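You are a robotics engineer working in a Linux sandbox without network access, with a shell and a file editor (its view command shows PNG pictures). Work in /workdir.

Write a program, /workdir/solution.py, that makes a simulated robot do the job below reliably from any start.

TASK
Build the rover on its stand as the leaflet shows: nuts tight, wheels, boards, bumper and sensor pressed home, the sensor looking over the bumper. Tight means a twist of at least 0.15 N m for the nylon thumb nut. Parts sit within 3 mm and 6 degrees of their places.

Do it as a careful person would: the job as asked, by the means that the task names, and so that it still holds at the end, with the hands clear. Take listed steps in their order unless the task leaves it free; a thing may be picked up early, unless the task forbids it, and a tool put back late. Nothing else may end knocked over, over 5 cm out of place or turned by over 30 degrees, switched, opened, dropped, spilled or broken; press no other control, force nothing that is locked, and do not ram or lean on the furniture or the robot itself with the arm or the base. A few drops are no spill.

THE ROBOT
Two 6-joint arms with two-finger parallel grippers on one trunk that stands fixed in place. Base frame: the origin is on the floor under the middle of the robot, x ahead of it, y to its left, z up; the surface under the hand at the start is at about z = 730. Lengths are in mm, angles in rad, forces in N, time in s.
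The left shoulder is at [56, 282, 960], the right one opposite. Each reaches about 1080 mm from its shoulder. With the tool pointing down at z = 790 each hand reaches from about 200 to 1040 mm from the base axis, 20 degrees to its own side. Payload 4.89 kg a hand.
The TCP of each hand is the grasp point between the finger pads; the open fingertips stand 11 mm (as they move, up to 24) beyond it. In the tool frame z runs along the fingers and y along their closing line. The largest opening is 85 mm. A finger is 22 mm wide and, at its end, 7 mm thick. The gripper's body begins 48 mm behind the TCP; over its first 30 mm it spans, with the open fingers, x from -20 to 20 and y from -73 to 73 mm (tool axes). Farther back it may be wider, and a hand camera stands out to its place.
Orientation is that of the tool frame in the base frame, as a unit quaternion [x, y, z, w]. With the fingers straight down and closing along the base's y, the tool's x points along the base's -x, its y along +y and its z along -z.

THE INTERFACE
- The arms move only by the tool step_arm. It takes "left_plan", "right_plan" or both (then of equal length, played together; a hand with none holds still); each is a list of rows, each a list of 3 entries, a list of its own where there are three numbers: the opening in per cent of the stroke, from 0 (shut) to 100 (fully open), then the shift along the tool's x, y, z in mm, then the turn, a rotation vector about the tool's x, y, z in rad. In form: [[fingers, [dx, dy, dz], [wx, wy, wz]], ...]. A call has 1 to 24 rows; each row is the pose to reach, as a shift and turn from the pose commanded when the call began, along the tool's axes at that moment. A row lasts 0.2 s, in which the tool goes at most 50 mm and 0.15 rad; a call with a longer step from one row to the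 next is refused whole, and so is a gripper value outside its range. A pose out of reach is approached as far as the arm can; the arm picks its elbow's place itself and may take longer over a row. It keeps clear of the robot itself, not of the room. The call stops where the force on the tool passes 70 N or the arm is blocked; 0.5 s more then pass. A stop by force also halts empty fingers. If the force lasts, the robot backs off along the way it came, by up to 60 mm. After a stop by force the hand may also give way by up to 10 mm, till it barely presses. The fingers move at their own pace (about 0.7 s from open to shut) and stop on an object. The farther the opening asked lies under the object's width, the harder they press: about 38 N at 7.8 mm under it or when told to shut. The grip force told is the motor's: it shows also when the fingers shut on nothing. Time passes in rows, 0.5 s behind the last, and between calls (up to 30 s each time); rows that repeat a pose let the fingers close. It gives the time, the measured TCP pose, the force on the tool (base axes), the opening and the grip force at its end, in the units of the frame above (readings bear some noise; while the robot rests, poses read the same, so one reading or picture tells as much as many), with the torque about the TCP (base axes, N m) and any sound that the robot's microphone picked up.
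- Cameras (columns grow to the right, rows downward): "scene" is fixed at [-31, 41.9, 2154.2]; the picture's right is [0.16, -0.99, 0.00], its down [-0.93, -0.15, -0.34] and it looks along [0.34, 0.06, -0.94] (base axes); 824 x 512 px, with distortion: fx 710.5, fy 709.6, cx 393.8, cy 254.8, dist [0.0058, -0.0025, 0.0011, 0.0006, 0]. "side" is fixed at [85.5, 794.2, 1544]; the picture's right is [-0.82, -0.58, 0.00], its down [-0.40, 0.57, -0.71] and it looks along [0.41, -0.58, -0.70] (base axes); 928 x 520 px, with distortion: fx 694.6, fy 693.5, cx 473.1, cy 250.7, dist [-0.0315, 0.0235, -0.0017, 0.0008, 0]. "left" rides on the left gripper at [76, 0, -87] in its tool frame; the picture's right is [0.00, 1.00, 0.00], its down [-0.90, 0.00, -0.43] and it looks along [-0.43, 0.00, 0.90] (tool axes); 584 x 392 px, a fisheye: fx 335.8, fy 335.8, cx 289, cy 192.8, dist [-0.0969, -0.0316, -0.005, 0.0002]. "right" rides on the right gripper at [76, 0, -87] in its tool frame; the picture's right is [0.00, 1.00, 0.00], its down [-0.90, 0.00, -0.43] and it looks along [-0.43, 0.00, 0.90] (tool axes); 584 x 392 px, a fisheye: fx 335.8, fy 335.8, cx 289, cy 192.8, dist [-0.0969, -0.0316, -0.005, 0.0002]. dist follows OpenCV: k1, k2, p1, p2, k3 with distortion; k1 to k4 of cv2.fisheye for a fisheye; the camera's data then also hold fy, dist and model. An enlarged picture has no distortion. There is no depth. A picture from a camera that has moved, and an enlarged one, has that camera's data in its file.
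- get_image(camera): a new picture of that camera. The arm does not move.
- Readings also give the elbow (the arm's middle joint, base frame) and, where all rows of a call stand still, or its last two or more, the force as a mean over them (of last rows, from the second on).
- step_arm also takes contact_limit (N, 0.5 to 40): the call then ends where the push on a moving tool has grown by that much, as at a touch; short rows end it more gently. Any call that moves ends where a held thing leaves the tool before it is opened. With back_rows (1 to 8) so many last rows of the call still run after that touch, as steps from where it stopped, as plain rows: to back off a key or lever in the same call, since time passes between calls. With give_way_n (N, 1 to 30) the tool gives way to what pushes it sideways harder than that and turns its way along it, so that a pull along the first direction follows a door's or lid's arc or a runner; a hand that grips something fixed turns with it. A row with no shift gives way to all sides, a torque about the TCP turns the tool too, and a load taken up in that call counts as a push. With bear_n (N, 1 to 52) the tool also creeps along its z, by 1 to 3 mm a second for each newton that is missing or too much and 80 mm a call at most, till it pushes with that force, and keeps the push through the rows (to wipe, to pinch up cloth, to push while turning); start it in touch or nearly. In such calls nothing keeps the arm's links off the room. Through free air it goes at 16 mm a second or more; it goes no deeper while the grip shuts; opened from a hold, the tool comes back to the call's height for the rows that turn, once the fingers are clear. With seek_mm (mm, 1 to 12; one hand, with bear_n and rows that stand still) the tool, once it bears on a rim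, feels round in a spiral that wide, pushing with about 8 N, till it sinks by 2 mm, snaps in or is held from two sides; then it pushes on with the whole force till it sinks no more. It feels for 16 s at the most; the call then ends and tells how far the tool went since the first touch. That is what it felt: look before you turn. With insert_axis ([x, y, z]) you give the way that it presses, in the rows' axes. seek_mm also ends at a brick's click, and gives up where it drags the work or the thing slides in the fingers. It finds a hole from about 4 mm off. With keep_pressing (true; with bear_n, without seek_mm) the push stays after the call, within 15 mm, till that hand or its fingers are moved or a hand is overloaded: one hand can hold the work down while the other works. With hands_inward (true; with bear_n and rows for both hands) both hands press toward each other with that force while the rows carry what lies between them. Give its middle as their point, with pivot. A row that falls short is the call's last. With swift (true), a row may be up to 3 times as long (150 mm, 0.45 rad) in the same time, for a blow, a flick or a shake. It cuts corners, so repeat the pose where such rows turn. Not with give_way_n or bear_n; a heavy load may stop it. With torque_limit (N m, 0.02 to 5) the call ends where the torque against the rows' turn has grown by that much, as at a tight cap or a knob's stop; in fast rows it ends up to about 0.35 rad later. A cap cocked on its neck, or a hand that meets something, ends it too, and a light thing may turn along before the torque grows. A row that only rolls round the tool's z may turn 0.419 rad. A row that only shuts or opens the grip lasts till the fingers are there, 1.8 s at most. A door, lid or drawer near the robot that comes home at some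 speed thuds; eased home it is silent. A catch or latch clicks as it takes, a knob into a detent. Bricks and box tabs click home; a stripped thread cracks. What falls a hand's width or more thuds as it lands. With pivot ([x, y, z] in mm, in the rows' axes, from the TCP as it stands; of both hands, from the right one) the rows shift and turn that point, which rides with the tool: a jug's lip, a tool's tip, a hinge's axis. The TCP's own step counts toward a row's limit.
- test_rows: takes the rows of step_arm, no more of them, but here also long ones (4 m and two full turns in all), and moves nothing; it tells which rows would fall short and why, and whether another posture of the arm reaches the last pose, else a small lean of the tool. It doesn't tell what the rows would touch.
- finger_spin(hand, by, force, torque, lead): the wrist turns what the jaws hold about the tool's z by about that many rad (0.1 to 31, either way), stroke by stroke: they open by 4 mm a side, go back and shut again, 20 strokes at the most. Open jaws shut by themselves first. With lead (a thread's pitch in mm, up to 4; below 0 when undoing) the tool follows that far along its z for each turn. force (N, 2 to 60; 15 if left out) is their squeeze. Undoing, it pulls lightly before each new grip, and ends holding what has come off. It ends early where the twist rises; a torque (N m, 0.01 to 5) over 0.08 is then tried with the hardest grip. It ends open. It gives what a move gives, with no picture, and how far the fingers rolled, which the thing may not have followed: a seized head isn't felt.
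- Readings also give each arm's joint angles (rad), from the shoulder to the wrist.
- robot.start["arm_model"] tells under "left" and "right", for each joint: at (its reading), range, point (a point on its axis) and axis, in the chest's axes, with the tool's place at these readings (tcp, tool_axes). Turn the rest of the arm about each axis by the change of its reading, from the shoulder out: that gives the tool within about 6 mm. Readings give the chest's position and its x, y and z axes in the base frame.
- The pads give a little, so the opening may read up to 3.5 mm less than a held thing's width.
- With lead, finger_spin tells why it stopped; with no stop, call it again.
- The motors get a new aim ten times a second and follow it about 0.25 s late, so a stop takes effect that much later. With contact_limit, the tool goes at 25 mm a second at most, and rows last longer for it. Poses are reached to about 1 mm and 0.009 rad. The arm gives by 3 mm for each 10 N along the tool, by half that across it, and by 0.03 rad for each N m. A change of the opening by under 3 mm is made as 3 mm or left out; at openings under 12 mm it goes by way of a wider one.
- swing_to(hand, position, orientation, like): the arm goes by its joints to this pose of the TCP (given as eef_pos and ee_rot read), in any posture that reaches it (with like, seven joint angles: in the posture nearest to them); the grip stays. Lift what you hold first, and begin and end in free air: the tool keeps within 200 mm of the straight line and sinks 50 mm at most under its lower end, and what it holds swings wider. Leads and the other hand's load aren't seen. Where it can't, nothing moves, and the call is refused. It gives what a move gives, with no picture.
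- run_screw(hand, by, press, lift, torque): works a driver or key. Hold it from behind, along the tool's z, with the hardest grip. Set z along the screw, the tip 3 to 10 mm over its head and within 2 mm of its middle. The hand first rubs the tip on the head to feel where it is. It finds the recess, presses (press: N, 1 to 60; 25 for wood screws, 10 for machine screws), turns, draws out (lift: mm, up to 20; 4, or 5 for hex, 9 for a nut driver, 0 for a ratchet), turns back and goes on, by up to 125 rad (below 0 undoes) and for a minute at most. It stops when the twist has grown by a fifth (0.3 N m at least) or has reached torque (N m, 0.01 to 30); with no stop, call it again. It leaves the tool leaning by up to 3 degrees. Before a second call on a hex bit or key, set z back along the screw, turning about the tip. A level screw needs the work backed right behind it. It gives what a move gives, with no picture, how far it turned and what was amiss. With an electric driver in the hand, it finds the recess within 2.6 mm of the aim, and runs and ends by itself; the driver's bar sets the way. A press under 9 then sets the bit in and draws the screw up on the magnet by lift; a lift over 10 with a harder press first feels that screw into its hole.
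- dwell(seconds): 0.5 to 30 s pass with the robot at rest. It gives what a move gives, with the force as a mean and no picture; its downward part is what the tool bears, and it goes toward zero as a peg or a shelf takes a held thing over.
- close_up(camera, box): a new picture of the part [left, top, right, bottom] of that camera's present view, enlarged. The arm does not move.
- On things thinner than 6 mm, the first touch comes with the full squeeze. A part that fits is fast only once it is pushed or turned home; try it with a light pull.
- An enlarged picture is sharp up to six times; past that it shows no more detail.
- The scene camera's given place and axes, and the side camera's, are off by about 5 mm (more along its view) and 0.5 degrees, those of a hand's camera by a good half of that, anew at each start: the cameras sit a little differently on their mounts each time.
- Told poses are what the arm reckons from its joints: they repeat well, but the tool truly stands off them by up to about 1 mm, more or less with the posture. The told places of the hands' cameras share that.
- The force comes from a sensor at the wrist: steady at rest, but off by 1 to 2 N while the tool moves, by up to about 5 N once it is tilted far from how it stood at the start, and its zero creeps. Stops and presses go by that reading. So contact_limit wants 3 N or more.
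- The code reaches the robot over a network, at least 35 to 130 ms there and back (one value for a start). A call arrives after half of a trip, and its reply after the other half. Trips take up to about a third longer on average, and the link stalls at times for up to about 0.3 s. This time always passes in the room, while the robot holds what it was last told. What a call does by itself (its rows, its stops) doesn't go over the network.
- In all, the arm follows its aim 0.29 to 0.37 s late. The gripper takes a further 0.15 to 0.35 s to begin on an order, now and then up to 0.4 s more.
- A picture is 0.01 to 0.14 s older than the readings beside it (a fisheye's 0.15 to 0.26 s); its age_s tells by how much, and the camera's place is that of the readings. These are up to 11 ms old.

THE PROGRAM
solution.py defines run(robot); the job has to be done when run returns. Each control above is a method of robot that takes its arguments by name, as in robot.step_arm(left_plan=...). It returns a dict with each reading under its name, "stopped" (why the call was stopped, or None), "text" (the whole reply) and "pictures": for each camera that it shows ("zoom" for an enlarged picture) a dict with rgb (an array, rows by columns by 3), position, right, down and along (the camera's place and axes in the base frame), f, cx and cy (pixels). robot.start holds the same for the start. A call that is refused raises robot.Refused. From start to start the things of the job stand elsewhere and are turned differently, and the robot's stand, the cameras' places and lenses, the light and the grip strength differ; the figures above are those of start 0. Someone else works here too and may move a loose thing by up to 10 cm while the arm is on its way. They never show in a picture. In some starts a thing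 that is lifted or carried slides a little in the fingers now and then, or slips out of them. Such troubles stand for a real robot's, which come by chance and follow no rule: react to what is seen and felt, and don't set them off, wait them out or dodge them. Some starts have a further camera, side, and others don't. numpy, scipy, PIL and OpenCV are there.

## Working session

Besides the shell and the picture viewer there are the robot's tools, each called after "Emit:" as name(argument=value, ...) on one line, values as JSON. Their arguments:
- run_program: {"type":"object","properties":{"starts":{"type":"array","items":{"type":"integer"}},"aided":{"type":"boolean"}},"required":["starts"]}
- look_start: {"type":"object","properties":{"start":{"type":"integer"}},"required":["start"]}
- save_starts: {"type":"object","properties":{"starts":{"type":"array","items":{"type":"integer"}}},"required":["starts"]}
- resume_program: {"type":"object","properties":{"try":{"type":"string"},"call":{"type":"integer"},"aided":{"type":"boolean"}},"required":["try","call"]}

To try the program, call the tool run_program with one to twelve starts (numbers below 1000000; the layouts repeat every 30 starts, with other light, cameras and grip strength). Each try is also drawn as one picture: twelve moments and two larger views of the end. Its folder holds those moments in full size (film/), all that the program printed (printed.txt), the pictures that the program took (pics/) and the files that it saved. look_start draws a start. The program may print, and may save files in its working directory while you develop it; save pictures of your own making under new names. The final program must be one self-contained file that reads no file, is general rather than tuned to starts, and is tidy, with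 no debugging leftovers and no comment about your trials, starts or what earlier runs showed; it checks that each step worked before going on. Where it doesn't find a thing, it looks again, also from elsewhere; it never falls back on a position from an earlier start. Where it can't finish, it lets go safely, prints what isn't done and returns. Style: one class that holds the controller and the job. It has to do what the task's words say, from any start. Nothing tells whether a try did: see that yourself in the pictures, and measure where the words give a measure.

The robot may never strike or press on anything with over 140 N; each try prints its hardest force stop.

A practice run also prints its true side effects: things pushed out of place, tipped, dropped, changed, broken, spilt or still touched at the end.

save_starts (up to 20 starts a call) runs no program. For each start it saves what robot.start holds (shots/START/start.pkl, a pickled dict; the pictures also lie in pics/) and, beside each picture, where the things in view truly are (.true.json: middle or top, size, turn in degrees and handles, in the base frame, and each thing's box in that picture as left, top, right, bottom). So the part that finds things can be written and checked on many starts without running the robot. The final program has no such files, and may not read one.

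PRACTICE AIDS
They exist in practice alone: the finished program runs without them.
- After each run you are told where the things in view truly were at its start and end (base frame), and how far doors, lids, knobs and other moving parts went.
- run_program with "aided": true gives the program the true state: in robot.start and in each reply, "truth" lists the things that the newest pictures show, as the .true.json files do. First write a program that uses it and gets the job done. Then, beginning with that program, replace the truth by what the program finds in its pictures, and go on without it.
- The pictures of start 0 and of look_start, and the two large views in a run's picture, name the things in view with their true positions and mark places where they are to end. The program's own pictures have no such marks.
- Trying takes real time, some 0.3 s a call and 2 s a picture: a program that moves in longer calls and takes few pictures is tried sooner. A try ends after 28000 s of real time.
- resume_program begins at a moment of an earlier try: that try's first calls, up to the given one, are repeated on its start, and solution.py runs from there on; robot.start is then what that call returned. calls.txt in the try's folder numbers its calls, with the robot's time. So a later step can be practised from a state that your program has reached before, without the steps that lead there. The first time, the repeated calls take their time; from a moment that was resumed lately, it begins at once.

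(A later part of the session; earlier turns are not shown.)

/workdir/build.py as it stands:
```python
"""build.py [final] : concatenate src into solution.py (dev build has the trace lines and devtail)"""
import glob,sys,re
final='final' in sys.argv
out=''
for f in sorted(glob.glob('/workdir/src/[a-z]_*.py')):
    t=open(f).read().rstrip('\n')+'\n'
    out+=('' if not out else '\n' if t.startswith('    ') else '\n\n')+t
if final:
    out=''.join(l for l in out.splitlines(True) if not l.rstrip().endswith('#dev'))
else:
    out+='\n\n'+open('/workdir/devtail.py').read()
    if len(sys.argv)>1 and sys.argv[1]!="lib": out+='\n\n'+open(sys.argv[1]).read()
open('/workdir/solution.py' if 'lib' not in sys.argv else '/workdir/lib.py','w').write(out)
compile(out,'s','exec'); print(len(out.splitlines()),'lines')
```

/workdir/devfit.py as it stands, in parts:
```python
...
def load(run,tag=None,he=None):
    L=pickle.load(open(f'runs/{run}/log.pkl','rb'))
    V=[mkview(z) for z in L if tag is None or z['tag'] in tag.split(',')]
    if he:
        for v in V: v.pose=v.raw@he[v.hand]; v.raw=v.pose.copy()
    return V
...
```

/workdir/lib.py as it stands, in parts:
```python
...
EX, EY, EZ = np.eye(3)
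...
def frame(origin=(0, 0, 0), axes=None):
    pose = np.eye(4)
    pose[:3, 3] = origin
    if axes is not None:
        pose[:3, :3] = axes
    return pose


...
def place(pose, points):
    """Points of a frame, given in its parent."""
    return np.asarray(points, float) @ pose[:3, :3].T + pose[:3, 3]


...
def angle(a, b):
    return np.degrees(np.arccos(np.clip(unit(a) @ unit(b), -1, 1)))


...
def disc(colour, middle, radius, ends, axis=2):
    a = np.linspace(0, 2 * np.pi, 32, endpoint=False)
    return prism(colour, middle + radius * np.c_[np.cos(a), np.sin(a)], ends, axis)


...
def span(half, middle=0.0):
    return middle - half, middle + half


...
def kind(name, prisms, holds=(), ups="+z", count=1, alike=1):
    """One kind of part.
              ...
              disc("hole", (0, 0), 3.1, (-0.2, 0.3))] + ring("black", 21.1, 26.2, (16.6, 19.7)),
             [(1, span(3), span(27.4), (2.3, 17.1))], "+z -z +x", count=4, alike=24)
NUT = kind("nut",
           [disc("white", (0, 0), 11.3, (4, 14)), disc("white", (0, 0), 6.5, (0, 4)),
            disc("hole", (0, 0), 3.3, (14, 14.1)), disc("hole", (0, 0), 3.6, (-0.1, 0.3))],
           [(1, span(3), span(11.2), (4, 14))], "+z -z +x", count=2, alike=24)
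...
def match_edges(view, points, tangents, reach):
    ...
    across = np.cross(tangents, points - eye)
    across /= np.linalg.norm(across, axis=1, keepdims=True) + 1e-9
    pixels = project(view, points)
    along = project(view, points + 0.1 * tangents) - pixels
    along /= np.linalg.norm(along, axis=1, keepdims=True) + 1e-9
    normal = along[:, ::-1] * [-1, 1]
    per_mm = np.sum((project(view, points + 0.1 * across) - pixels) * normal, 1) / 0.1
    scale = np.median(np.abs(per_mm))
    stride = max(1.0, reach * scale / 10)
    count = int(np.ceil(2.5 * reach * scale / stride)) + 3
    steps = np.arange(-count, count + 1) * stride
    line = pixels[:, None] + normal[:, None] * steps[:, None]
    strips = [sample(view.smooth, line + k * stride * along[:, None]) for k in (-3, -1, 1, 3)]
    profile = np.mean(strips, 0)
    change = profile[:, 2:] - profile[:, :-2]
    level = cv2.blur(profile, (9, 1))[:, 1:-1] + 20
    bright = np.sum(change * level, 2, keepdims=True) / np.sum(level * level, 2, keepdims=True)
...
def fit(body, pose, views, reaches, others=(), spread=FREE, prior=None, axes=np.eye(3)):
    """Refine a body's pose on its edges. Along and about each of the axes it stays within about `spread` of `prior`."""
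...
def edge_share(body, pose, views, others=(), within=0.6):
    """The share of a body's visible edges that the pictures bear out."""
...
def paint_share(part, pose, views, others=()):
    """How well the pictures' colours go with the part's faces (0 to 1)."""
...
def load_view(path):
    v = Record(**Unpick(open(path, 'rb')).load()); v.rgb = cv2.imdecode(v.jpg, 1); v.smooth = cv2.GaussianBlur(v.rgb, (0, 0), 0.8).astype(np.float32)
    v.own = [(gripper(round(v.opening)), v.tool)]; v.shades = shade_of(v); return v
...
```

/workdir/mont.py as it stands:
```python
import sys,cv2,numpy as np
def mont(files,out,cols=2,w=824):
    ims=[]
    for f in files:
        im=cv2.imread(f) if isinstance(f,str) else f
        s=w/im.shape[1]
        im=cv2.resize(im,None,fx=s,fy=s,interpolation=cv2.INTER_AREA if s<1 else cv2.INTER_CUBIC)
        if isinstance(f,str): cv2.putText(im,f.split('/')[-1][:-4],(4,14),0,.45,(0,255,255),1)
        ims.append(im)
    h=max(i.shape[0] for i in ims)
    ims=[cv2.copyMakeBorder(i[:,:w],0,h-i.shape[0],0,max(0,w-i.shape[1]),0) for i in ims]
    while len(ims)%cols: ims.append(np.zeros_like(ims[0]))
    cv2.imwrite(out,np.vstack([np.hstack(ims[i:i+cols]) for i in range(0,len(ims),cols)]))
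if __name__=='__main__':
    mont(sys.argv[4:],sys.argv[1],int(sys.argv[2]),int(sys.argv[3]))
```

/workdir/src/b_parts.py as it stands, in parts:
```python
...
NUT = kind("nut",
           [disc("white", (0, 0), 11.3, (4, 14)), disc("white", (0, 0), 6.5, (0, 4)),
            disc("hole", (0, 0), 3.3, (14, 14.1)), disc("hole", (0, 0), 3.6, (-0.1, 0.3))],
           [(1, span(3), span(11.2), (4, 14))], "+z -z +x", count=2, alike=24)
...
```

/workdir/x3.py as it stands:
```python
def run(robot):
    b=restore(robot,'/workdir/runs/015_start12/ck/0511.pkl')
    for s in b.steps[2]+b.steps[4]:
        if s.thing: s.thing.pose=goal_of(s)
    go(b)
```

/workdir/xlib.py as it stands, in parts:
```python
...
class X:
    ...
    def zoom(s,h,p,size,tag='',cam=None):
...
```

Emit:
resume_program(try="015_start12", call=511)

```text
start 12: the program ran to its end; ended at 1330 s after 106 calls; force stops 0; side effects: none; picture: runs/016_start12/film.png
truly, at the start (base frame, mm): battery pack middle [532.0, -249.0, 751.0], turned 2.0 degrees; gear motor middle [593.0, 312.0, 753.0], turned 67.0 degrees; gear motor middle [776.0, 309.0, 753.0], turned 79.0 degrees; gear motor middle [692.0, 283.0, 757.0], turned -178.0 degrees; gear motor middle [498.0, 197.0, 757.0], turned -9.0 degrees; top deck middle [708.0, 90.0, 749.0], turned -92.0 degrees; head servo middle [510.0, -15.0, 758.0], turned 42.0 degrees; rover wheel middle [573.0, -340.0, 751.0], turned -90.0 degrees; rover wheel middle [532.0, -445.0, 751.0], turned -123.0 degrees; rover wheel middle [748.0, -359.0, 751.0], turned 106.0 degrees; rover wheel middle [835.0, -408.0, 747.0], turned -1.0 degrees; nylon thumb nut middle [834.0, 211.0, 741.0], turned 91.0 degrees; nylon thumb nut middle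 [636.0, -15.0, 748.0], turned 5.0 degrees; drive controller middle [654.0, -421.0, 748.0], turned -124.0 degrees; motor driver board middle [738.0, -433.0, 752.0], turned -54.0 degrees; remote receiver middle [629.0, -237.0, 750.0], turned 131.0 degrees
truly, at the end (base frame, mm): battery pack middle [692.0, -115.0, 784.0], turned 91.0 degrees; gear motor middle [735.0, -167.0, 785.0], turned -180.0 degrees; gear motor middle [650.0, -169.0, 785.0], turned 1.0 degrees; gear motor middle [734.0, -62.0, 785.0], turned -179.0 degrees; gear motor middle [648.0, -63.0, 785.0], turned 1.0 degrees; top deck middle [692.0, -115.0, 805.0], turned -89.0 degrees; head servo middle [510.0, -15.0, 758.0], turned 42.0 degrees; rover wheel middle [627.0, -47.0, 785.0], turned 0.0 degrees; rover wheel middle [755.0, -45.0, 785.0], turned 1.0 degrees; rover wheel middle [629.0, -185.0, 785.0], turned -179.0 degrees; rover wheel middle [757.0, -184.0, 785.0], turned -180.0 degrees; nylon thumb nut middle [569.0, 84.0, 748.0], turned 126.0 degrees; nylon thumb nut middle [620.0, -116.0, 807.0], turned 71.0 degrees; drive controller middle [654.0, -421.0, 748.0], turned -124.0 degrees; motor driver board middle [738.0, -433.0, 752.0], turned -54.0 degrees; remote receiver middle [629.0, -237.0, 750.0], turned 131.0 degrees
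TROUBLE 566 what looked like the nut is something else
TROUBLE 583 what looked like the nut is something else
TROUBLE 600 what looked like the nut is something else
TROUBLE 617 what looked like the nut is something else
```

```bash
cd /workdir; grep -v "resync\|CHECKP" runs/016_start12/trace.txt | cut -c1-230 | head -24; python3 sv.py 016 530-566n 4 400
```

```text
[520 1184] reconsider nut [0.52 0.28 0.52 0.51 0.21 0.5 ] [   0.23    0.27   -0.   -179.82   -3.62    0.  ] tilt 90.00
[520 1184] PLAN nut left cost 8.16 w 22.40 rooms 4.00 4.00 shift [561.94  80.5  752.77] z [ 0.   -0.05 -1.  ] [ 0.  0. -1.] grasp [20.23  0.    9.  ]
[523 1190] hover nut 0.48 [-0.05 -0.09  0.02  0.   -0.   -0.2 ]
[526 1195] gripped 22.80 22.40 29.00 [-0.9, -0.2, 0.3]
[530 1201] load 0.69 1 [ 0.1   0.82 -0.18  0.    0.37  0.04]
[532 1204] STOP stopped in row 6 (left hand): the force on the tool changed by as much as was asked; the commanded pose now li [2.16 0.28]
[543 1220] reconsider nut [0.51 0.33 0.51 0.51 0.33 0.52 0.31] [ -0.23   1.19   0.42 129.57  75.62   0.05] tilt 90.13
[543 1220] PLAN nut left cost 2.33 w 22.40 rooms 4.00 4.00 shift [568.    84.   741.57] z [-0.61 -0.36 -0.71] [ 0.71  0.   -0.71] grasp [-16.18   0.    25.18]
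[546 1227] hover nut 0.46 [-0.11 -0.1   0.38 -0.01  0.01 -0.05]
[549 1232] gripped 22.80 22.40 29.00 [-4.5, -3.4, 1.2]
[553 1239] load 0.87 1 [-1.31  0.31  0.56  0.13 -1.7  -0.13]
[566 1259] reconsider nut [0.4  0.3  0.4  0.37 0.31 0.36 0.29 0.32] [  0.49   0.06  -4.78   2.84  -8.45 166.59] tilt 3.63
[566 1259] TROUBLE what looked like the nut is something else
[583 1282] reconsider nut [0.37 0.28 0.38 0.38 0.29 0.38 0.3  0.27] [-1.35 -0.64 -4.07 -6.23  1.98 29.33] tilt 2.86
[583 1282] TROUBLE what looked like the nut is something else
[600 1306] reconsider nut [0.39 0.27 0.4  0.4  0.29 0.42 0.26 0.3 ] [ 1.04 -0.5  -5.07 -2.88 -0.85 48.74] tilt 0.00
[600 1306] TROUBLE what looked like the nut is something else
[617 1330] reconsider nut [0.39 0.27 0.4  0.37 0.28 0.38 0.27 0.31] [   0.58    0.24   -4.48   -2.22    9.69 -177.58] tilt 3.43
[617 1330] TROUBLE what looked like the nut is something else
```

View /workdir/v/a.png

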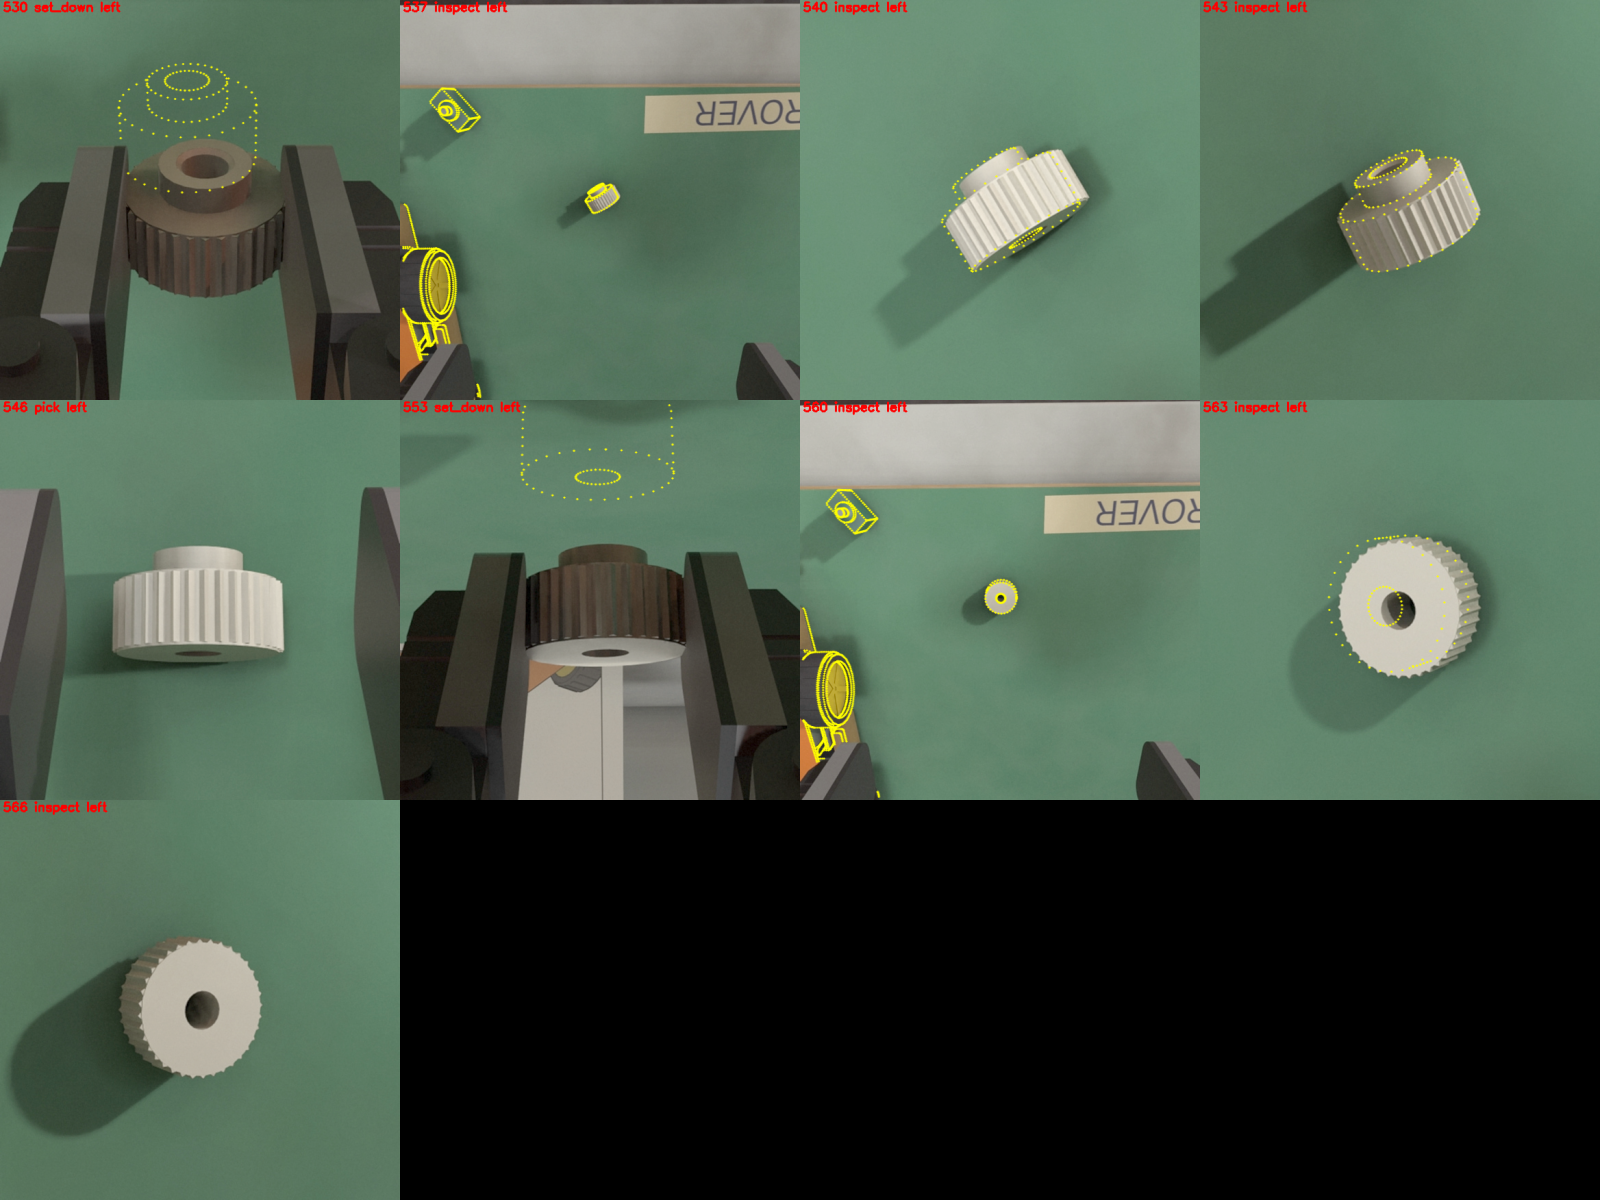

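```bash
cd /workdir; python3 build.py lib; cat > t5.py <<'E'
exec(open('/workdir/lib.py').read())
def mk(r,hole=3.3): return kind("nut",[disc("white", (0, 0), r, (4, 14)), disc("white", (0, 0), 6.5, (0, 4)), disc("hole", (0, 0), hole, (14, 14.1)), disc("hole", (0, 0), 3.6, (-0.1, 0.3))],[(1, span(3), span(11.2), (4, 14))], "+z -z +x", count=2, alike=24)
for a,c,n in ((563,566,'up'),(540,543,'rim'),(517,520,'rim')):
    vs=[load_view(f'runs/016_start12/views/{k:04d}.pkl') for k in (a,c)]
    p0=frame((568.5,84.5,741.5)) if n=='up' else [t for t in load_view(f'runs/016_start12/views/{c+3:04d}.pkl').things if t.part is NUT and not t.fitted][0].pose
    for blur in (0.8,2,3.5):
        for v in vs: v.smooth=cv2.GaussianBlur(v.rgb,(0,0),blur).astype(np.float32)
        for r,h in ((11.3,3.3),(11,3),(10.7,3)):
            P=mk(r,h); p=fit(P.body,p0,vs,(3,2,1.5,1,.7,.5))
            print(n,blur,r,np.round([edge_share(P.body,p,vs),paint_share(P,p,vs)],2),place(p,P.body.middle),round(angle(p[:3,2],EZ),1))
E
timeout 300 python3 t5.py
```

```text
1753 lines
up 0.8 11.3 [0.54 0.78] [567.61  84.76 748.56] 4.4
up 0.8 11 [0.41 0.82] [567.94  84.88 748.62] 6.5
up 0.8 10.7 [0.39 0.8 ] [567.8   85.37 748.58] 8.3
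up 2 11.3 [0.49 0.78] [567.54  84.78 748.62] 4.7
up 2 11 [0.32 0.83] [567.85  84.76 748.52] 4.9
up 2 10.7 [0.31 0.8 ] [567.74  85.39 748.2 ] 7.8
up 3.5 11.3 [0.36 0.76] [567.95  84.37 748.64] 3.8
up 3.5 11 [0.3  0.82] [568.11  84.74 748.57] 6.3
up 3.5 10.7 [0.29 0.81] [567.91  85.37 748.4 ] 8.7
rim 0.8 11.3 [0.79 0.64] [567.83  84.56 753.23] 90.1
rim 0.8 11 [0.7  0.66] [567.83  84.54 753.36] 90.1
rim 0.8 10.7 [0.68 0.67] [567.9   84.36 753.6 ] 90.2
rim 2 11.3 [0.7  0.63] [567.83  84.54 753.19] 90.2
rim 2 11 [0.62 0.65] [567.8   84.58 753.36] 90.1
rim 2 10.7 [0.53 0.64] [567.8   84.56 753.44] 90.0
rim 3.5 11.3 [0.5  0.65] [567.83  84.52 753.23] 90.2
rim 3.5 11 [0.4  0.68] [567.79  84.5  753.16] 90.2
rim 3.5 10.7 [0.37 0.67] [567.82  84.48 753.55] 90.2
rim 0.8 11.3 [0.62 0.8 ] [832.5  211.74 741.28] 90.0
rim 0.8 11 [0.62 0.79] [832.51 211.69 741.87] 89.7
rim 0.8 10.7 [0.61 0.79] [832.43 211.34 742.91] 89.7
rim 2 11.3 [0.45 0.8 ] [832.55 211.76 740.97] 90.1
rim 2 11 [0.41 0.8 ] [832.57 211.82 740.93] 90.3
rim 2 10.7 [0.38 0.8 ] [832.59 211.76 740.97] 90.4
rim 3.5 11.3 [0.29 0.8 ] [832.59 211.7  740.75] 90.0
rim 3.5 11 [0.28 0.79] [832.62 211.79 740.55] 90.2
rim 3.5 10.7 [0.27 0.8 ] [832.66 211.86 740.4 ] 90.3
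```

```bash
cd /workdir; cat > t5.py <<'E'
src=open('/workdir/lib.py').read()
exec(src.replace("stride = max(1.0, reach * scale / 10)","stride = max(1.0, ST * scale, reach * scale / 10)"))
def mk(r,hole=3.3): return kind("nut",[disc("white", (0, 0), r, (4, 14)), disc("white", (0, 0), 6.5, (0, 4)), disc("hole", (0, 0), hole, (14, 14.1)), disc("hole", (0, 0), 3.6, (-0.1, 0.3))],[(1, span(3), span(11.2), (4, 14))], "+z -z +x", count=2, alike=24)
for a,c,n in ((563,566,'up'),(540,543,'rim'),(517,520,'rim')):
    vs=[load_view(f'runs/016_start12/views/{k:04d}.pkl') for k in (a,c)]
    p0=frame((568.5,84.5,741.5)) if n=='up' else [t for t in load_view(f'runs/016_start12/views/{c+3:04d}.pkl').things if t.part is NUT and not t.fitted][0].pose
    for ST in (0,0.2,0.3):
        for r,h in ((11.3,3.3),(11.6,3.1),(11.9,3.1)):
            P=mk(r,h); p=fit(P.body,p0,vs,(3,2,1.5,1,.7,.5))
            print(n,ST,r,np.round([edge_share(P.body,p,vs),paint_share(P,p,vs)],2),place(p,P.body.middle),round(angle(p[:3,2],EZ),1))
v=load_view('runs/016_start12/views/0566.pkl'); print(v.f/210)
E
timeout 300 python3 t5.py
```

```text
up 0 11.3 [0.54 0.78] [567.61  84.76 748.56] 4.4
up 0 11.6 [0.82 0.76] [567.37  84.19 748.68] 0.7
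up 0 11.9 [0.9  0.72] [567.43  84.18 748.53] 0.2
up 0.2 11.3 [0.48 0.78] [567.68  84.64 748.59] 3.7
up 0.2 11.6 [0.91 0.75] [567.41  84.21 748.64] 0.3
up 0.2 11.9 [0.91 0.72] [567.42  84.19 748.59] 0.4
up 0.3 11.3 [0.44 0.78] [567.82  84.5  748.5 ] 3.7
up 0.3 11.6 [0.94 0.75] [567.43  84.21 748.58] 0.1
up 0.3 11.9 [0.9  0.72] [567.41  84.18 748.69] 0.4
rim 0 11.3 [0.79 0.64] [567.83  84.56 753.23] 90.1
rim 0 11.6 [0.86 0.63] [567.81  84.61 753.04] 90.1
rim 0 11.9 [0.89 0.67] [567.81  84.6  752.93] 90.1
rim 0.2 11.3 [0.81 0.64] [567.84  84.52 753.24] 90.2
rim 0.2 11.6 [0.88 0.63] [567.81  84.59 753.04] 90.1
rim 0.2 11.9 [0.91 0.66] [567.82  84.59 752.92] 90.1
rim 0.3 11.3 [0.8  0.65] [567.85  84.51 753.25] 90.1
rim 0.3 11.6 [0.87 0.66] [567.83  84.57 753.02] 90.0
rim 0.3 11.9 [0.88 0.67] [567.84  84.59 752.91] 90.0
rim 0 11.3 [0.62 0.8 ] [832.5  211.74 741.28] 90.0
rim 0 11.6 [0.66 0.8 ] [832.49 211.62 741.19] 89.9
rim 0 11.9 [0.68 0.79] [832.48 211.59 741.16] 89.7
rim 0.2 11.3 [0.65 0.81] [832.52 211.79 741.13] 90.1
rim 0.2 11.6 [0.71 0.79] [832.5  211.63 741.23] 89.8
rim 0.2 11.9 [0.74 0.79] [832.5  211.59 741.17] 89.6
rim 0.3 11.3 [0.67 0.79] [832.51 211.44 741.6 ] 89.7
rim 0.3 11.6 [0.69 0.79] [832.51 211.61 741.27] 89.6
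rim 0.3 11.9 [0.74 0.8 ] [832.5  211.61 741.2 ] 89.4
7.82952380952381
```

```bash
cd /workdir; python3 - <<'E'
s=open('src/c_edges.py').read()
s=s.replace("stride = max(1.0, reach * scale / 10)","stride = max(1.0, 0.2 * scale, reach * scale / 10)")
open('src/c_edges.py','w').write(s)
s=open('src/b_parts.py').read()
s=s.replace('disc("white", (0, 0), 11.3, (4, 14))','disc("white", (0, 0), 11.7, (4, 14))').replace('disc("hole", (0, 0), 3.3, (14, 14.1))','disc("hole", (0, 0), 3.1, (14, 14.1))').replace("[(1, span(3), span(11.2), (4, 14))]","[(1, span(3), span(11.3), (4, 14))]")
open('src/b_parts.py','w').write(s)
E
python3 build.py x3.py
```

```text
1760 lines
```

Emit:
resume_program(try="015_start12", call=511)

```text
start 12: the program ran to its end; ended at 1824 s after 275 calls; force stops 0; side effects: none; picture: runs/017_start12/film.png
truly, at the start (base frame, mm): battery pack middle [532.0, -249.0, 751.0], turned 2.0 degrees; gear motor middle [593.0, 312.0, 753.0], turned 67.0 degrees; gear motor middle [776.0, 309.0, 753.0], turned 79.0 degrees; gear motor middle [692.0, 283.0, 757.0], turned -178.0 degrees; gear motor middle [498.0, 197.0, 757.0], turned -9.0 degrees; top deck middle [708.0, 90.0, 749.0], turned -92.0 degrees; head servo middle [510.0, -15.0, 758.0], turned 42.0 degrees; rover wheel middle [573.0, -340.0, 751.0], turned -90.0 degrees; rover wheel middle [532.0, -445.0, 751.0], turned -123.0 degrees; rover wheel middle [748.0, -359.0, 751.0], turned 106.0 degrees; rover wheel middle [835.0, -408.0, 747.0], turned -1.0 degrees; nylon thumb nut middle [834.0, 211.0, 741.0], turned 91.0 degrees; nylon thumb nut middle [636.0, -15.0, 748.0], turned 5.0 degrees; drive controller middle [654.0, -421.0, 748.0], turned -124.0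 degrees; motor driver board middle [738.0, -433.0, 752.0], turned -54.0 degrees; remote receiver middle [629.0, -237.0, 750.0], turned 131.0 degrees
truly, at the end (base frame, mm): gear motor middle [733.0, -168.0, 785.0], turned -178.0 degrees; gear motor middle [647.0, -170.0, 785.0], turned 2.0 degrees; gear motor middle [730.0, -63.0, 785.0], turned -178.0 degrees; gear motor middle [644.0, -65.0, 785.0], turned 2.0 degrees; top deck middle [689.0, -116.0, 805.0], turned -88.0 degrees; head servo middle [650.0, -117.0, 817.0], turned -88.0 degrees; rover wheel middle [622.0, -49.0, 785.0], turned 2.0 degrees; rover wheel middle [751.0, -45.0, 785.0], turned 2.0 degrees; rover wheel middle [627.0, -188.0, 785.0], turned -178.0 degrees; rover wheel middle [755.0, -184.0, 785.0], turned -178.0 degrees; nylon thumb nut middle [761.0, -114.0, 807.0], turned 166.0 degrees; nylon thumb nut middle [617.0, -119.0, 807.0], turned 72.0 degrees; drive controller middle [693.0, -115.0, 806.0], turned -88.0 degrees; motor driver board middle [734.0, -84.0, 811.0], turned -88.0 degrees; remote receiver middle [737.0, -145.0, 809.0], turned -88.0 degrees; distance sensor middle [650.0, -117.0, 843.0], turned -88.0 degrees
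```

```bash
cd /workdir; grep -v "resync\|CHECKP" runs/017_start12/trace.txt | cut -c1-210 | sed -n '13,200p' | grep -v " rover \| host \| gripped\|STOP None"
```

```text
[566 1263] PLAN nut left cost 0.24 w 22.60 rooms 4.00 4.00 spot [ 763.12 -113.46  799.47] z [-0. -0. -1.] [-0.  0. -1.] grasp [-0.    0.   26.72]
[570 1275] hover nut 0.65 [ 0.15 -0.05 -0.    0.    0.    0.  ]
[578 1288] load 0.66 1 [ 0.53 -0.49  1.21  0.09  1.27  0.  ]
[578 1288] off [ -0.04  -0.25 -27.33  -1.21  -0.59  -0.04]
[581 1290] load 0.67 10 [-0.56  0.06  0.13  0.04 -2.35 -0.01]
[581 1290] off [ -0.2    0.21 -14.33   1.85   0.85  -0.06]
[583 1295] STOP stopped in row 9 (left hand): the force on the tool changed by as much as was asked; the commanded pose now li [4.95 0.36]
[583 1295] in 3.73 [ 0.4   0.51 -3.73  0.31  0.15 -0.06] [1.4, -3.2, 1.0] [0.02, 0.01, 0.03]
[584 1296] on 3.73 [ 0.4   0.41 -3.73  0.31  0.15 -0.06] [0.9, -2.9, 2.7]
[585 1296] finger_spin {'hand': 'left', 'by': 25, 'torque': 0.25, 'lead': 1.0} {'fingers rolled': 14.486, 'strokes': 6}
[587 1357] spun 0.94 [-0.02 -0.11  4.7   0.   -0.   -0.  ] [  0.82  -1.54  -0.94   0.6   -0.89 111.09] None
[588 1357] finger_spin {'hand': 'left', 'by': 25, 'torque': 0.25, 'lead': 1.0} {'fingers rolled': 12.392, 'strokes': 5}
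[590 1420] spun 2.00 [-0.02  0.08  4.66 -0.   -0.    0.  ] [  2.49   0.02  -2.     0.62  -0.6  101.11] None
[591 1420] finger_spin {'hand': 'left', 'by': 25, 'torque': 0.25, 'lead': 1.0} {'stopped': 'the twist at the wrist rose to the torque asked for', 'fingers rolled': 11.17, 'strokes': 6}
[593 1480] spun 2.21 [-0.06 -0.04 -0.23  0.   -0.   -0.  ] [ 1.85  0.23 -2.21  0.5   0.54 -8.8 ] the twist at the wrist rose to the torque asked for
[597 1484] check nut 0.64 [-1.2  -0.04  1.9  -0.43 -0.56 -5.63]
[601 1494] PLAN controller right cost 0.44 w 32.00 rooms 4.00 4.00 spot [ 691.31 -115.    799.87] z [-0.14 -0.21 -0.97] [ 0.01 -0.26 -0.97] grasp [-4.78  0.   26.88]
[604 1501] hover controller 0.88 [ 0.87 -0.14 -0.    0.   -0.    0.1 ]
[612 1514] load 0.98 1 [-0.18  0.11  0.16  0.19 -0.18  0.08]
[612 1514] off [ -0.47  -0.51 -28.68   0.06  -0.12   0.19]
[615 1517] load 0.97 1 [ 0.39 -0.22 -0.19  0.12  0.05  0.03]
[615 1517] off [  0.    -0.51 -13.43   0.02  -0.25   0.26]
[617 1520] STOP stopped in row 6 (right hand): the force on the tool changed by as much as was asked; the commanded pose now l [9.15 0.31]
[617 1520] in 7.23 [ 0.    0.09 -7.23  0.17  0.36 -0.15] [0.1, 0.8, 0.9] [-0.02, 0.05, 0.0]
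[618 1520] step_arm {'bear_n': 12, 'insert_axis': [0.26180466574687894, -0.01076538155880487, 0.9650608393013654], 'seek_mm': 2} {'stopped': 'stopped in row 5 (right hand): it sank and bears again, or is held f
[618 1523] STOP stopped in row 5 (right hand): it sank and bears again, or is held from two sides; the commanded pose is now t [5.6  0.23]
[618 1523] sought 1.63 [ 0.2   0.19 -1.63  0.01  0.19 -0.13] [-0.4, 0.6, 2.0]
[619 1526] pressed 8  1.53 [ 0.    0.09 -1.53  0.17  0.19 -0.12] [-1.3, -0.1, 7.3] [-0.09, 0.05, 0.0]
[620 1528] pressed 13  1.43 [-0.1  -0.21 -1.43  0.17  0.19 -0.12] [-3.1, -1.1, 13.2] [-0.11, 0.07, 0.01]
[621 1530] pressed 18 snap 0.33 [-0.2  -0.51 -0.33  0.17  0.19 -0.12] [-4.7, 0.5, 15.9] [-0.14, 0.12, 0.0]
[622 1531] relaxed 0.33 [-1.3, 0.1, 5.0]
[626 1536] check controller 0.80 [ 0.02  0.14  0.54  0.11 -0.22  0.02]
[629 1542] PLAN receiver right cost 1.34 w 24.00 rooms 2.00 2.00 spot [ 735.95 -144.21  799.53] z [ 0.2   0.17 -0.97] [-0.26 -0.01 -0.97] grasp [ 5.32  0.   28.9 ]
[633 1551] hover receiver 0.75 [ 0.29 -0.43  0.    0.    0.    0.02]
[641 1566] load 0.86 1 [ 0.9  -0.52 -0.46 -0.21  0.36  0.26]
[641 1566] off [  1.07   0.05 -28.86   0.11  -0.49   0.69]
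[644 1569] load 0.86 1 [ 0.23 -0.12  0.16 -0.09  0.4   0.11]
[644 1569] off [ -0.22  -0.19 -13.22  -0.23  -0.45   0.04]
[646 1572] STOP stopped in row 5 (right hand): the force on the tool changed by as much as was asked; the commanded pose now l [9.44 0.37]
[646 1572] in 7.92 [-0.42  0.91 -7.92 -0.24  0.02  0.03] [0.3, -0.5, -0.1] [0.06, 0.08, 0.01]
[647 1572] step_arm {'bear_n': 12, 'insert_axis': [-0.24835580735061324, 0.003852508685564615, 0.9686612158706731], 'seek_mm': 2} {'stopped': 'stopped in row 5 (right hand): it sank and bears again, or is held 
[647 1575] STOP stopped in row 5 (right hand): it sank and bears again, or is held from two sides; the commanded pose is now t [7.05 0.41]
[647 1575] sought 0.92 [ 0.08  0.21 -0.92  0.11 -0.2  -0.01] [-0.3, 0.2, 0.6]
[648 1578] pressed 8  0.82 [-0.02  0.21 -0.82  0.22 -0.33 -0.02] [-2.1, -0.7, 8.8] [-0.06, 0.07, -0.03]
[649 1580] pressed 13  0.82 [-0.12  0.21 -0.82  0.11 -0.33 -0.01] [-3.4, -0.8, 13.0] [-0.07, 0.06, -0.01]
[650 1582] pressed 18  0.82 [-0.12  0.11 -0.82  0.11 -0.33 -0.01] [-4.9, -1.7, 19.4] [-0.03, 0.17, -0.01]
[651 1584] pressed 23  0.72 [-0.22  0.01 -0.72  0.22 -0.33 -0.02] [-5.5, -1.6, 21.7] [-0.09, 0.2, 0.0]
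[652 1587] pressed 28  0.72 [-0.32 -0.09 -0.72  0.11 -0.33 -0.01] [-6.6, -1.9, 27.9] [-0.08, 0.32, 0.01]
[653 1588] relaxed 0.72 [-5.9, -1.6, 11.7]
[657 1592] check receiver 0.79 [-0.35 -0.01  0.95  0.06  0.18 -0.03]
[660 1598] PLAN motor driver right cost 0.57 w 30.00 rooms 4.00 4.00 spot [731.55 -83.29 799.28] z [ 0.21  0.15 -0.97] [ 0.26  0.01 -0.97] grasp [-5.21  0.   28.5 ]
[663 1603] hover motor driver 0.78 [ 0.35 -0.27 -0.   -0.    0.    0.07]
[672 1617] load 0.78 1 [-0.89  0.3  -0.35  0.49 -0.61 -0.61]
[672 1617] off [  0.18  -0.37 -29.21   0.43   0.72  -0.89]
[675 1620] load 0.84 1 [ 0.17 -0.52  0.28  0.43  0.53 -0.54]
[675 1620] off [  0.38   0.02 -12.86   0.65  -0.38  -0.27]
[677 1623] STOP stopped in row 6 (right hand): the force on the tool changed by as much as was asked; the commanded pose now l [8.87 0.12]
[677 1623] in 7.36 [-0.42 -0.18 -7.36  0.02 -0.05  0.11] [-1.1, 0.1, -0.1] [-0.01, -0.04, 0.0]
[678 1623] step_arm {'bear_n': 12, 'insert_axis': [0.2577677579514895, -0.019423519565489458, 0.9660116509899603], 'seek_mm': 2} {'stopped': 'stopped in row 5 (right hand): it sank and bears again, or is held f
[678 1626] STOP stopped in row 5 (right hand): it sank and bears again, or is held from two sides; the commanded pose is now t [5.85 0.48]
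[678 1626] sought 1.56 [-0.72 -0.88 -1.56 -0.16  0.19 -0.26] [-1.0, 0.0, 2.3]
[679 1629] pressed 8  1.06 [-0.82 -0.98 -1.06 -0.17  0.3  -0.26] [-2.0, -0.7, 8.0] [0.07, -0.05, -0.02]
[680 1631] pressed 13  0.86 [-0.82 -0.88 -0.86 -0.17  0.53 -0.25] [-3.0, -0.9, 11.7] [0.01, -0.07, -0.04]
[681 1633] pressed 18 snap -0.04 [-0.42 -1.08  0.04 -0.41  0.53 -0.17] [-4.5, -2.2, 17.5] [0.18, -0.01, -0.04]
[682 1634] relaxed 0.06 [-2.4, -1.0, 7.9]
[686 1639] check motor driver 0.68 [-0.04  0.01  0.6  -0.02  0.23  0.12]
[696 1658] reconsider servo [0.7  0.31 0.55 0.55 0.7  0.55 0.7 ] [ 0.24 -0.01  0.   -0.    0.    1.27] tilt 0.00
[696 1658] PLAN servo left cost 0.29 w 12.00 rooms 4.00 4.00 spot [ 647.93 -115.81  799.46] z [-0.  0. -1.] [-0.  0. -1.] grasp [-0.  0. 40.]
[699 1667] hover servo 0.63 [ 0.26 -0.3  -0.   -0.    0.   -0.97]
[708 1685] load 0.76 1 [-0.57  0.88 -0.13 -0.19 -0.6   0.2 ]
[708 1685] off [  0.91   0.21 -32.85  -0.49  -0.09   0.49]
[711 1688] load 0.79 1 [ 0.44  0.69  0.5  -0.37  0.24  0.15]
[711 1688] off [ -0.14   0.07 -17.92   0.16  -0.36   0.12]
[713 1693] in -0.18 [-0.24  0.07  0.18 -0.01  0.12 -0.37] [-0.2, 0.1, 3.4] [0.04, -0.01, 0.02]
[714 1695] pressed 8  -0.18 [-0.24  0.07  0.18 -0.01  0.12 -0.37] [-1.4, 0.7, 7.1] [0.1, -0.03, -0.01]
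[715 1697] pressed 13  -0.28 [-0.24  0.17  0.28 -0.01  0.28 -0.21] [-2.5, 1.7, 12.4] [0.12, 0.01, -0.02]
[716 1700] pressed 18  -0.48 [-0.24  0.37  0.48 -0.09  0.36 -0.21] [-4.2, 2.7, 18.0] [0.15, 0.01, -0.03]
[717 1702] pressed 23  -0.48 [-0.14  0.27  0.48  0.15  0.45 -0.21] [-3.8, 1.1, 23.7] [0.16, 0.06, -0.02]
[718 1704] pressed 28  -0.58 [-0.24  0.37  0.58  0.15  0.45 -0.21] [-5.0, 1.9, 29.3] [0.22, 0.13, -0.04]
[719 1705] relaxed -0.48 [-1.4, -0.6, 12.3]
[723 1710] check servo 0.56 [ 0.28 -1.29  1.52 -1.   -0.16  0.39]
[727 1720] PLAN sensor right cost 0.03 w 20.50 rooms 4.00 4.00 spot [ 648.36 -116.99  828.49] z [ 0.  0. -1.] [ 0.   -0.02 -1.  ] grasp [ 0.25  0.   36.31]
[730 1725] hover sensor 0.75 [-0.18 -0.58 -0.   -0.    0.   -0.06]
[737 1738] load 0.96 1 [-0.91 -0.02  0.37  0.08  0.1  -0.16]
[737 1738] off [ -0.07   0.82 -27.58  -0.17  -0.22  -0.14]
[740 1741] load 0.97 1 [ 0.11  0.06 -0.11  0.05  0.05 -0.04]
[740 1741] off [  0.35   0.04 -11.49  -0.3    0.12  -0.21]
[742 1745] STOP stopped in row 9 (right hand): the force on the tool changed by as much as was asked; the commanded pose now l [2.47 0.39]
[742 1745] in 0.70 [-0.45 -0.66 -0.69  0.1   0.21  0.27] [-0.5, 0.8, 0.3] [0.03, 0.0, 0.01]
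[743 1747] pressed 8  0.29 [-0.05 -0.56 -0.29 -0.14  0.13  0.27] [-2.8, 1.8, 8.3] [0.16, 0.14, 0.01]
[744 1750] pressed 13  -0.11 [-0.35 -0.46  0.11  0.02  0.29  0.27] [-3.4, 1.4, 12.4] [0.08, 0.13, 0.01]
[745 1752] pressed 18 snap -0.90 [-0.45 -0.76  0.91  0.02  0.29  0.27] [-4.7, 0.9, 17.1] [0.11, 0.16, 0.01]
[746 1753] relaxed -0.80 [-2.7, 1.9, 6.6]
[750 1758] check sensor 0.74 [-0.05  0.95 -0.48  1.08  0.34 -0.38]
[754 1769] PLAN bumper left cost 3.25 w 10.20 rooms 4.00 2.00 spot [ 590.99 -117.2   783.56] z [-0. -0. -1.] [-0.  0. -1.] grasp [  0.  -22.   43.3]
[757 1776] hover bumper 0.96 [ 0.09 -0.99  0.    0.   -0.   -0.05]
[766 1790] load 0.92 1 [-0.32  1.31  0.06  0.04 -0.62  0.23]
[766 1790] off [ -0.4   -0.27 -29.61  -0.81   0.6    0.58]
[769 1793] load 0.97 1 [-0.21 -0.01 -0.16 -0.01 -0.39  0.13]
[769 1793] off [ -0.33  -0.02 -13.95  -0.5   -0.22   0.47]
[771 1797] STOP stopped in row 7 (left hand): the force on the tool changed by as much as was asked; the commanded pose now li [8.9  0.15]
[771 1797] in 7.04 [-0.03  0.38 -7.05 -0.02 -0.06 -0.02] [-0.2, -0.6, 0.8] [0.12, -0.03, -0.01]
[779 1812] poked 8  [-0.02 -0.41 -0.69 -0.16  0.34  0.19] [-2.1, 1.8, 9.3]
[780 1814] poked 13  [-0.02 -0.31 -0.59 -0.16  0.34  0.19] [-3.1, 2.6, 13.1]
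[781 1817] poked 18  [-0.02 -0.11 -0.49 -0.16  0.34  0.19] [-4.0, 3.2, 17.6]
[782 1819] poked 23  [-0.02 -0.11 -0.39 -0.05  0.57  0.19] [-3.9, 1.6, 23.2]
[783 1821] poked 28 snap [ 0.38 -0.01  0.71 -0.16  0.46  0.19] [-6.0, 4.8, 27.3]
[786 1824] check bumper 0.79 [-0.29 -0.32  1.8   0.12  0.39 -0.25]
```

View /workdir/runs/017_start12/film.png

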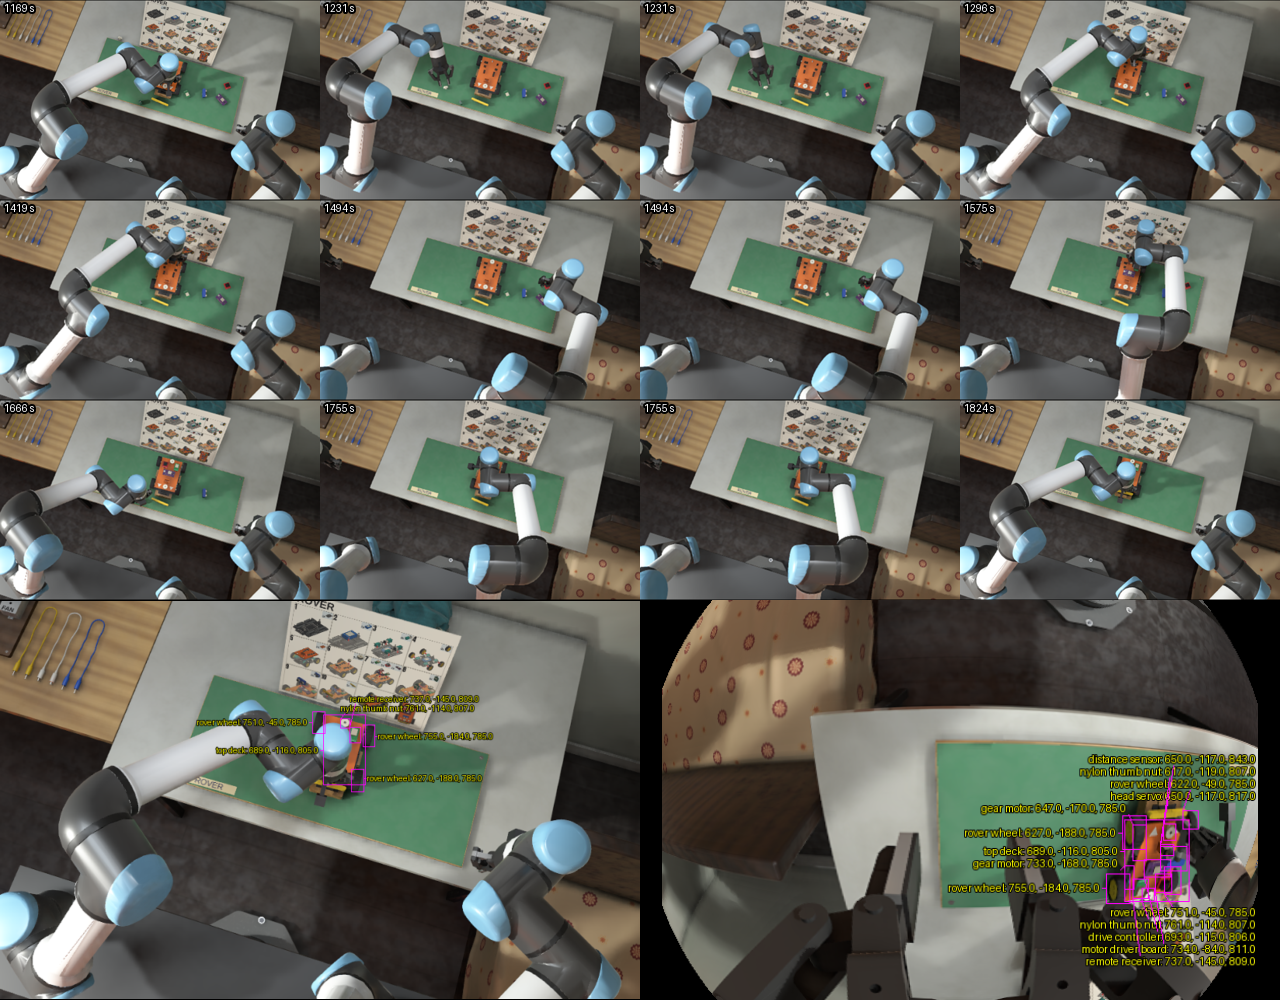

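```bash
cd /workdir; grep "^\[647\|^\[618" runs/017_start12/trace.txt | cut -c130-520 | head -4; python3 sv.py 017 581,587r,590r,593r,644,657c,711,740,750c,769,776r,786c 4 400;  ls runs/017_start12/views | tail -8
```

```text
{'stopped': 'stopped in row 5 (right hand): it sank and bears again, or is held from two sides; the commanded pose is now the measured one', 'the right tool went since the first touch': [-0.2, -0.2, -5.3], 'stopped in row 5 (right hand)': 'it sank and bears again, or is held from two sides; the commanded pose is now the measured one'}
.6  0.23]

 {'stopped': 'stopped in row 5 (right hand): it sank and bears again, or is held from two sides; the commanded pose is now the measured one', 'the right tool went since the first touch': [-0.3, 0.5, -7.0], 'heard': 'snap', 'stopped in row 5 (right hand)': 'it sank and bears again, or is held from two sides; the commanded pose is now the measured one'}
0740.pkl
0750.pkl
0754.pkl
0757.pkl
0766.pkl
0769.pkl
0775.pkl
0786.pkl
```

View /workdir/v/a.png

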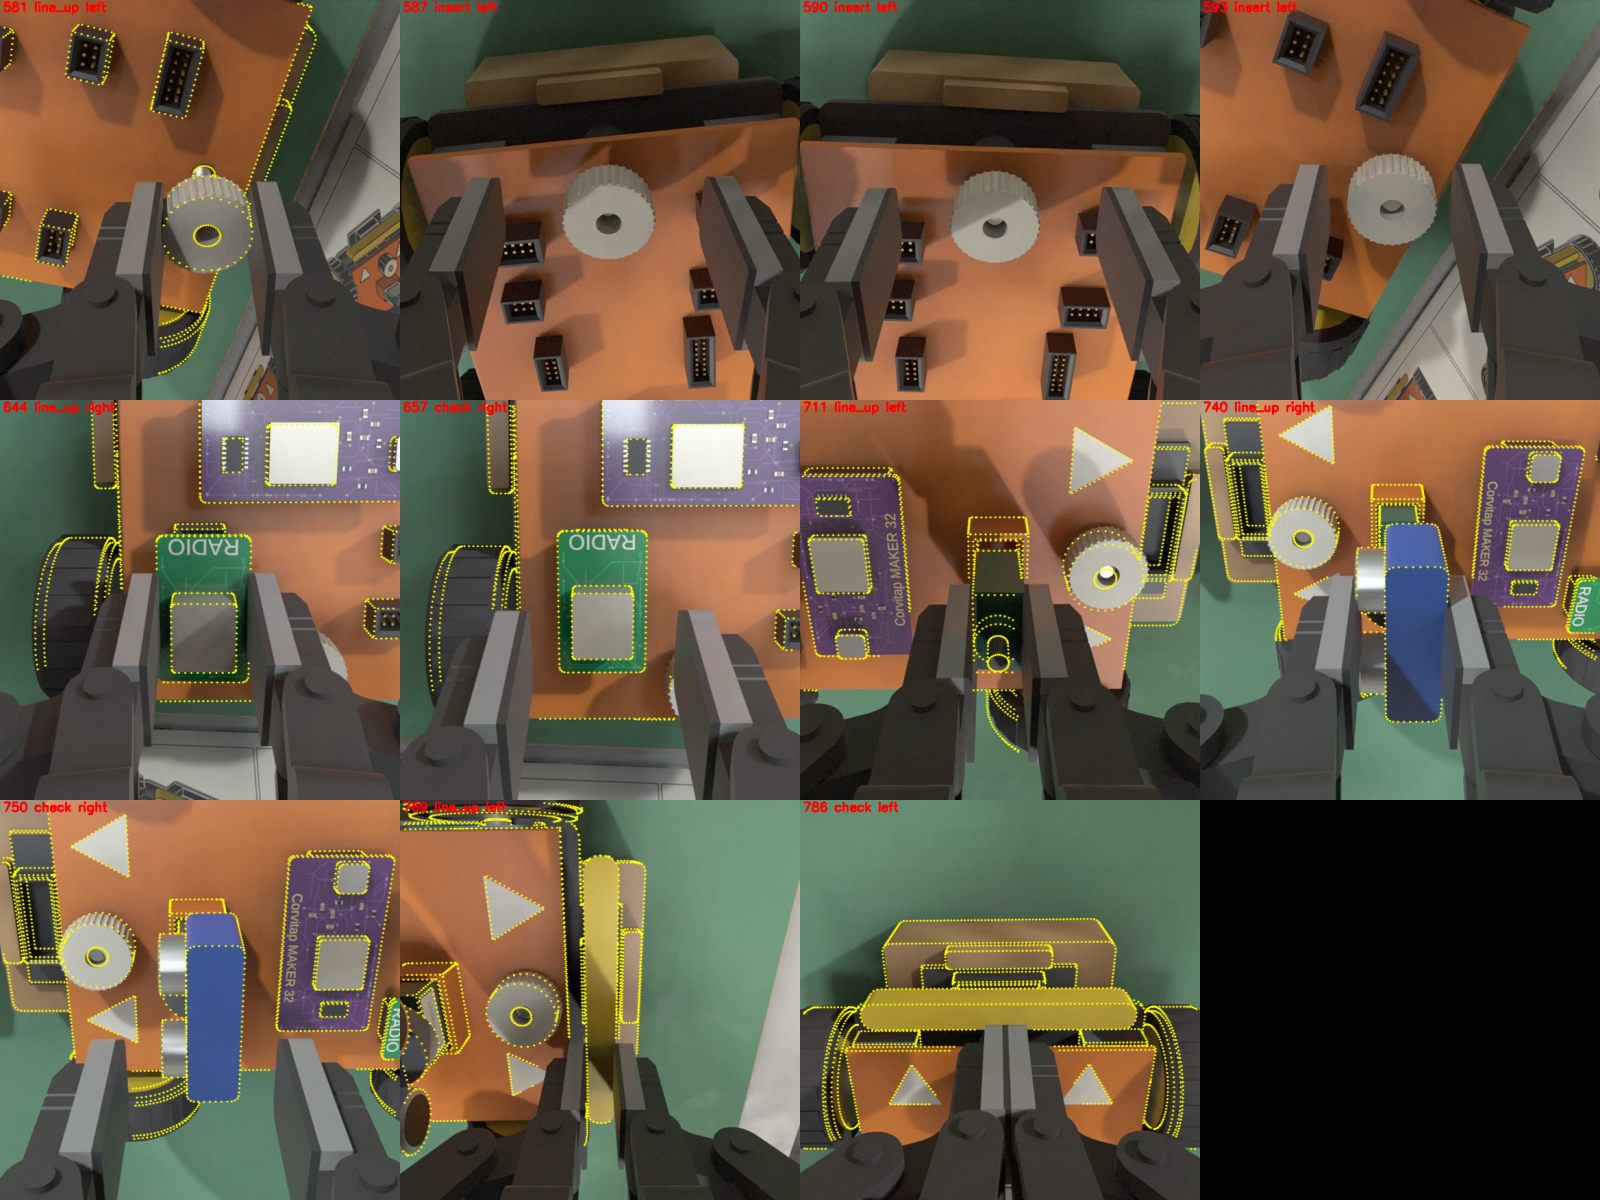

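```bash
cd /workdir; python3 - <<'E'
import pickle,glob,cv2,numpy as np
L=pickle.load(open('runs/009_start0/log.pkl','rb'))
print(type(L),len(L), [ (x.get('tag') if isinstance(x,dict) else x[0]) for x in L][:40])
print(sorted(glob.glob('runs/009_start0/pics/*zoom.png'))[-8:])
E
```

```text
<class 'list'> 13 ['over', 'tile', 'tile', 'chassis', 'leaf', 'tile', 'tile', 'tile', 'tile', 'chassis', 'leaf', 'tile', 'tile']
['runs/009_start0/pics/023_zoom.png', 'runs/009_start0/pics/024_zoom.png', 'runs/009_start0/pics/031_zoom.png', 'runs/009_start0/pics/032_zoom.png', 'runs/009_start0/pics/033_zoom.png', 'runs/009_start0/pics/036_zoom.png', 'runs/009_start0/pics/040_zoom.png', 'runs/009_start0/pics/041_zoom.png']
```

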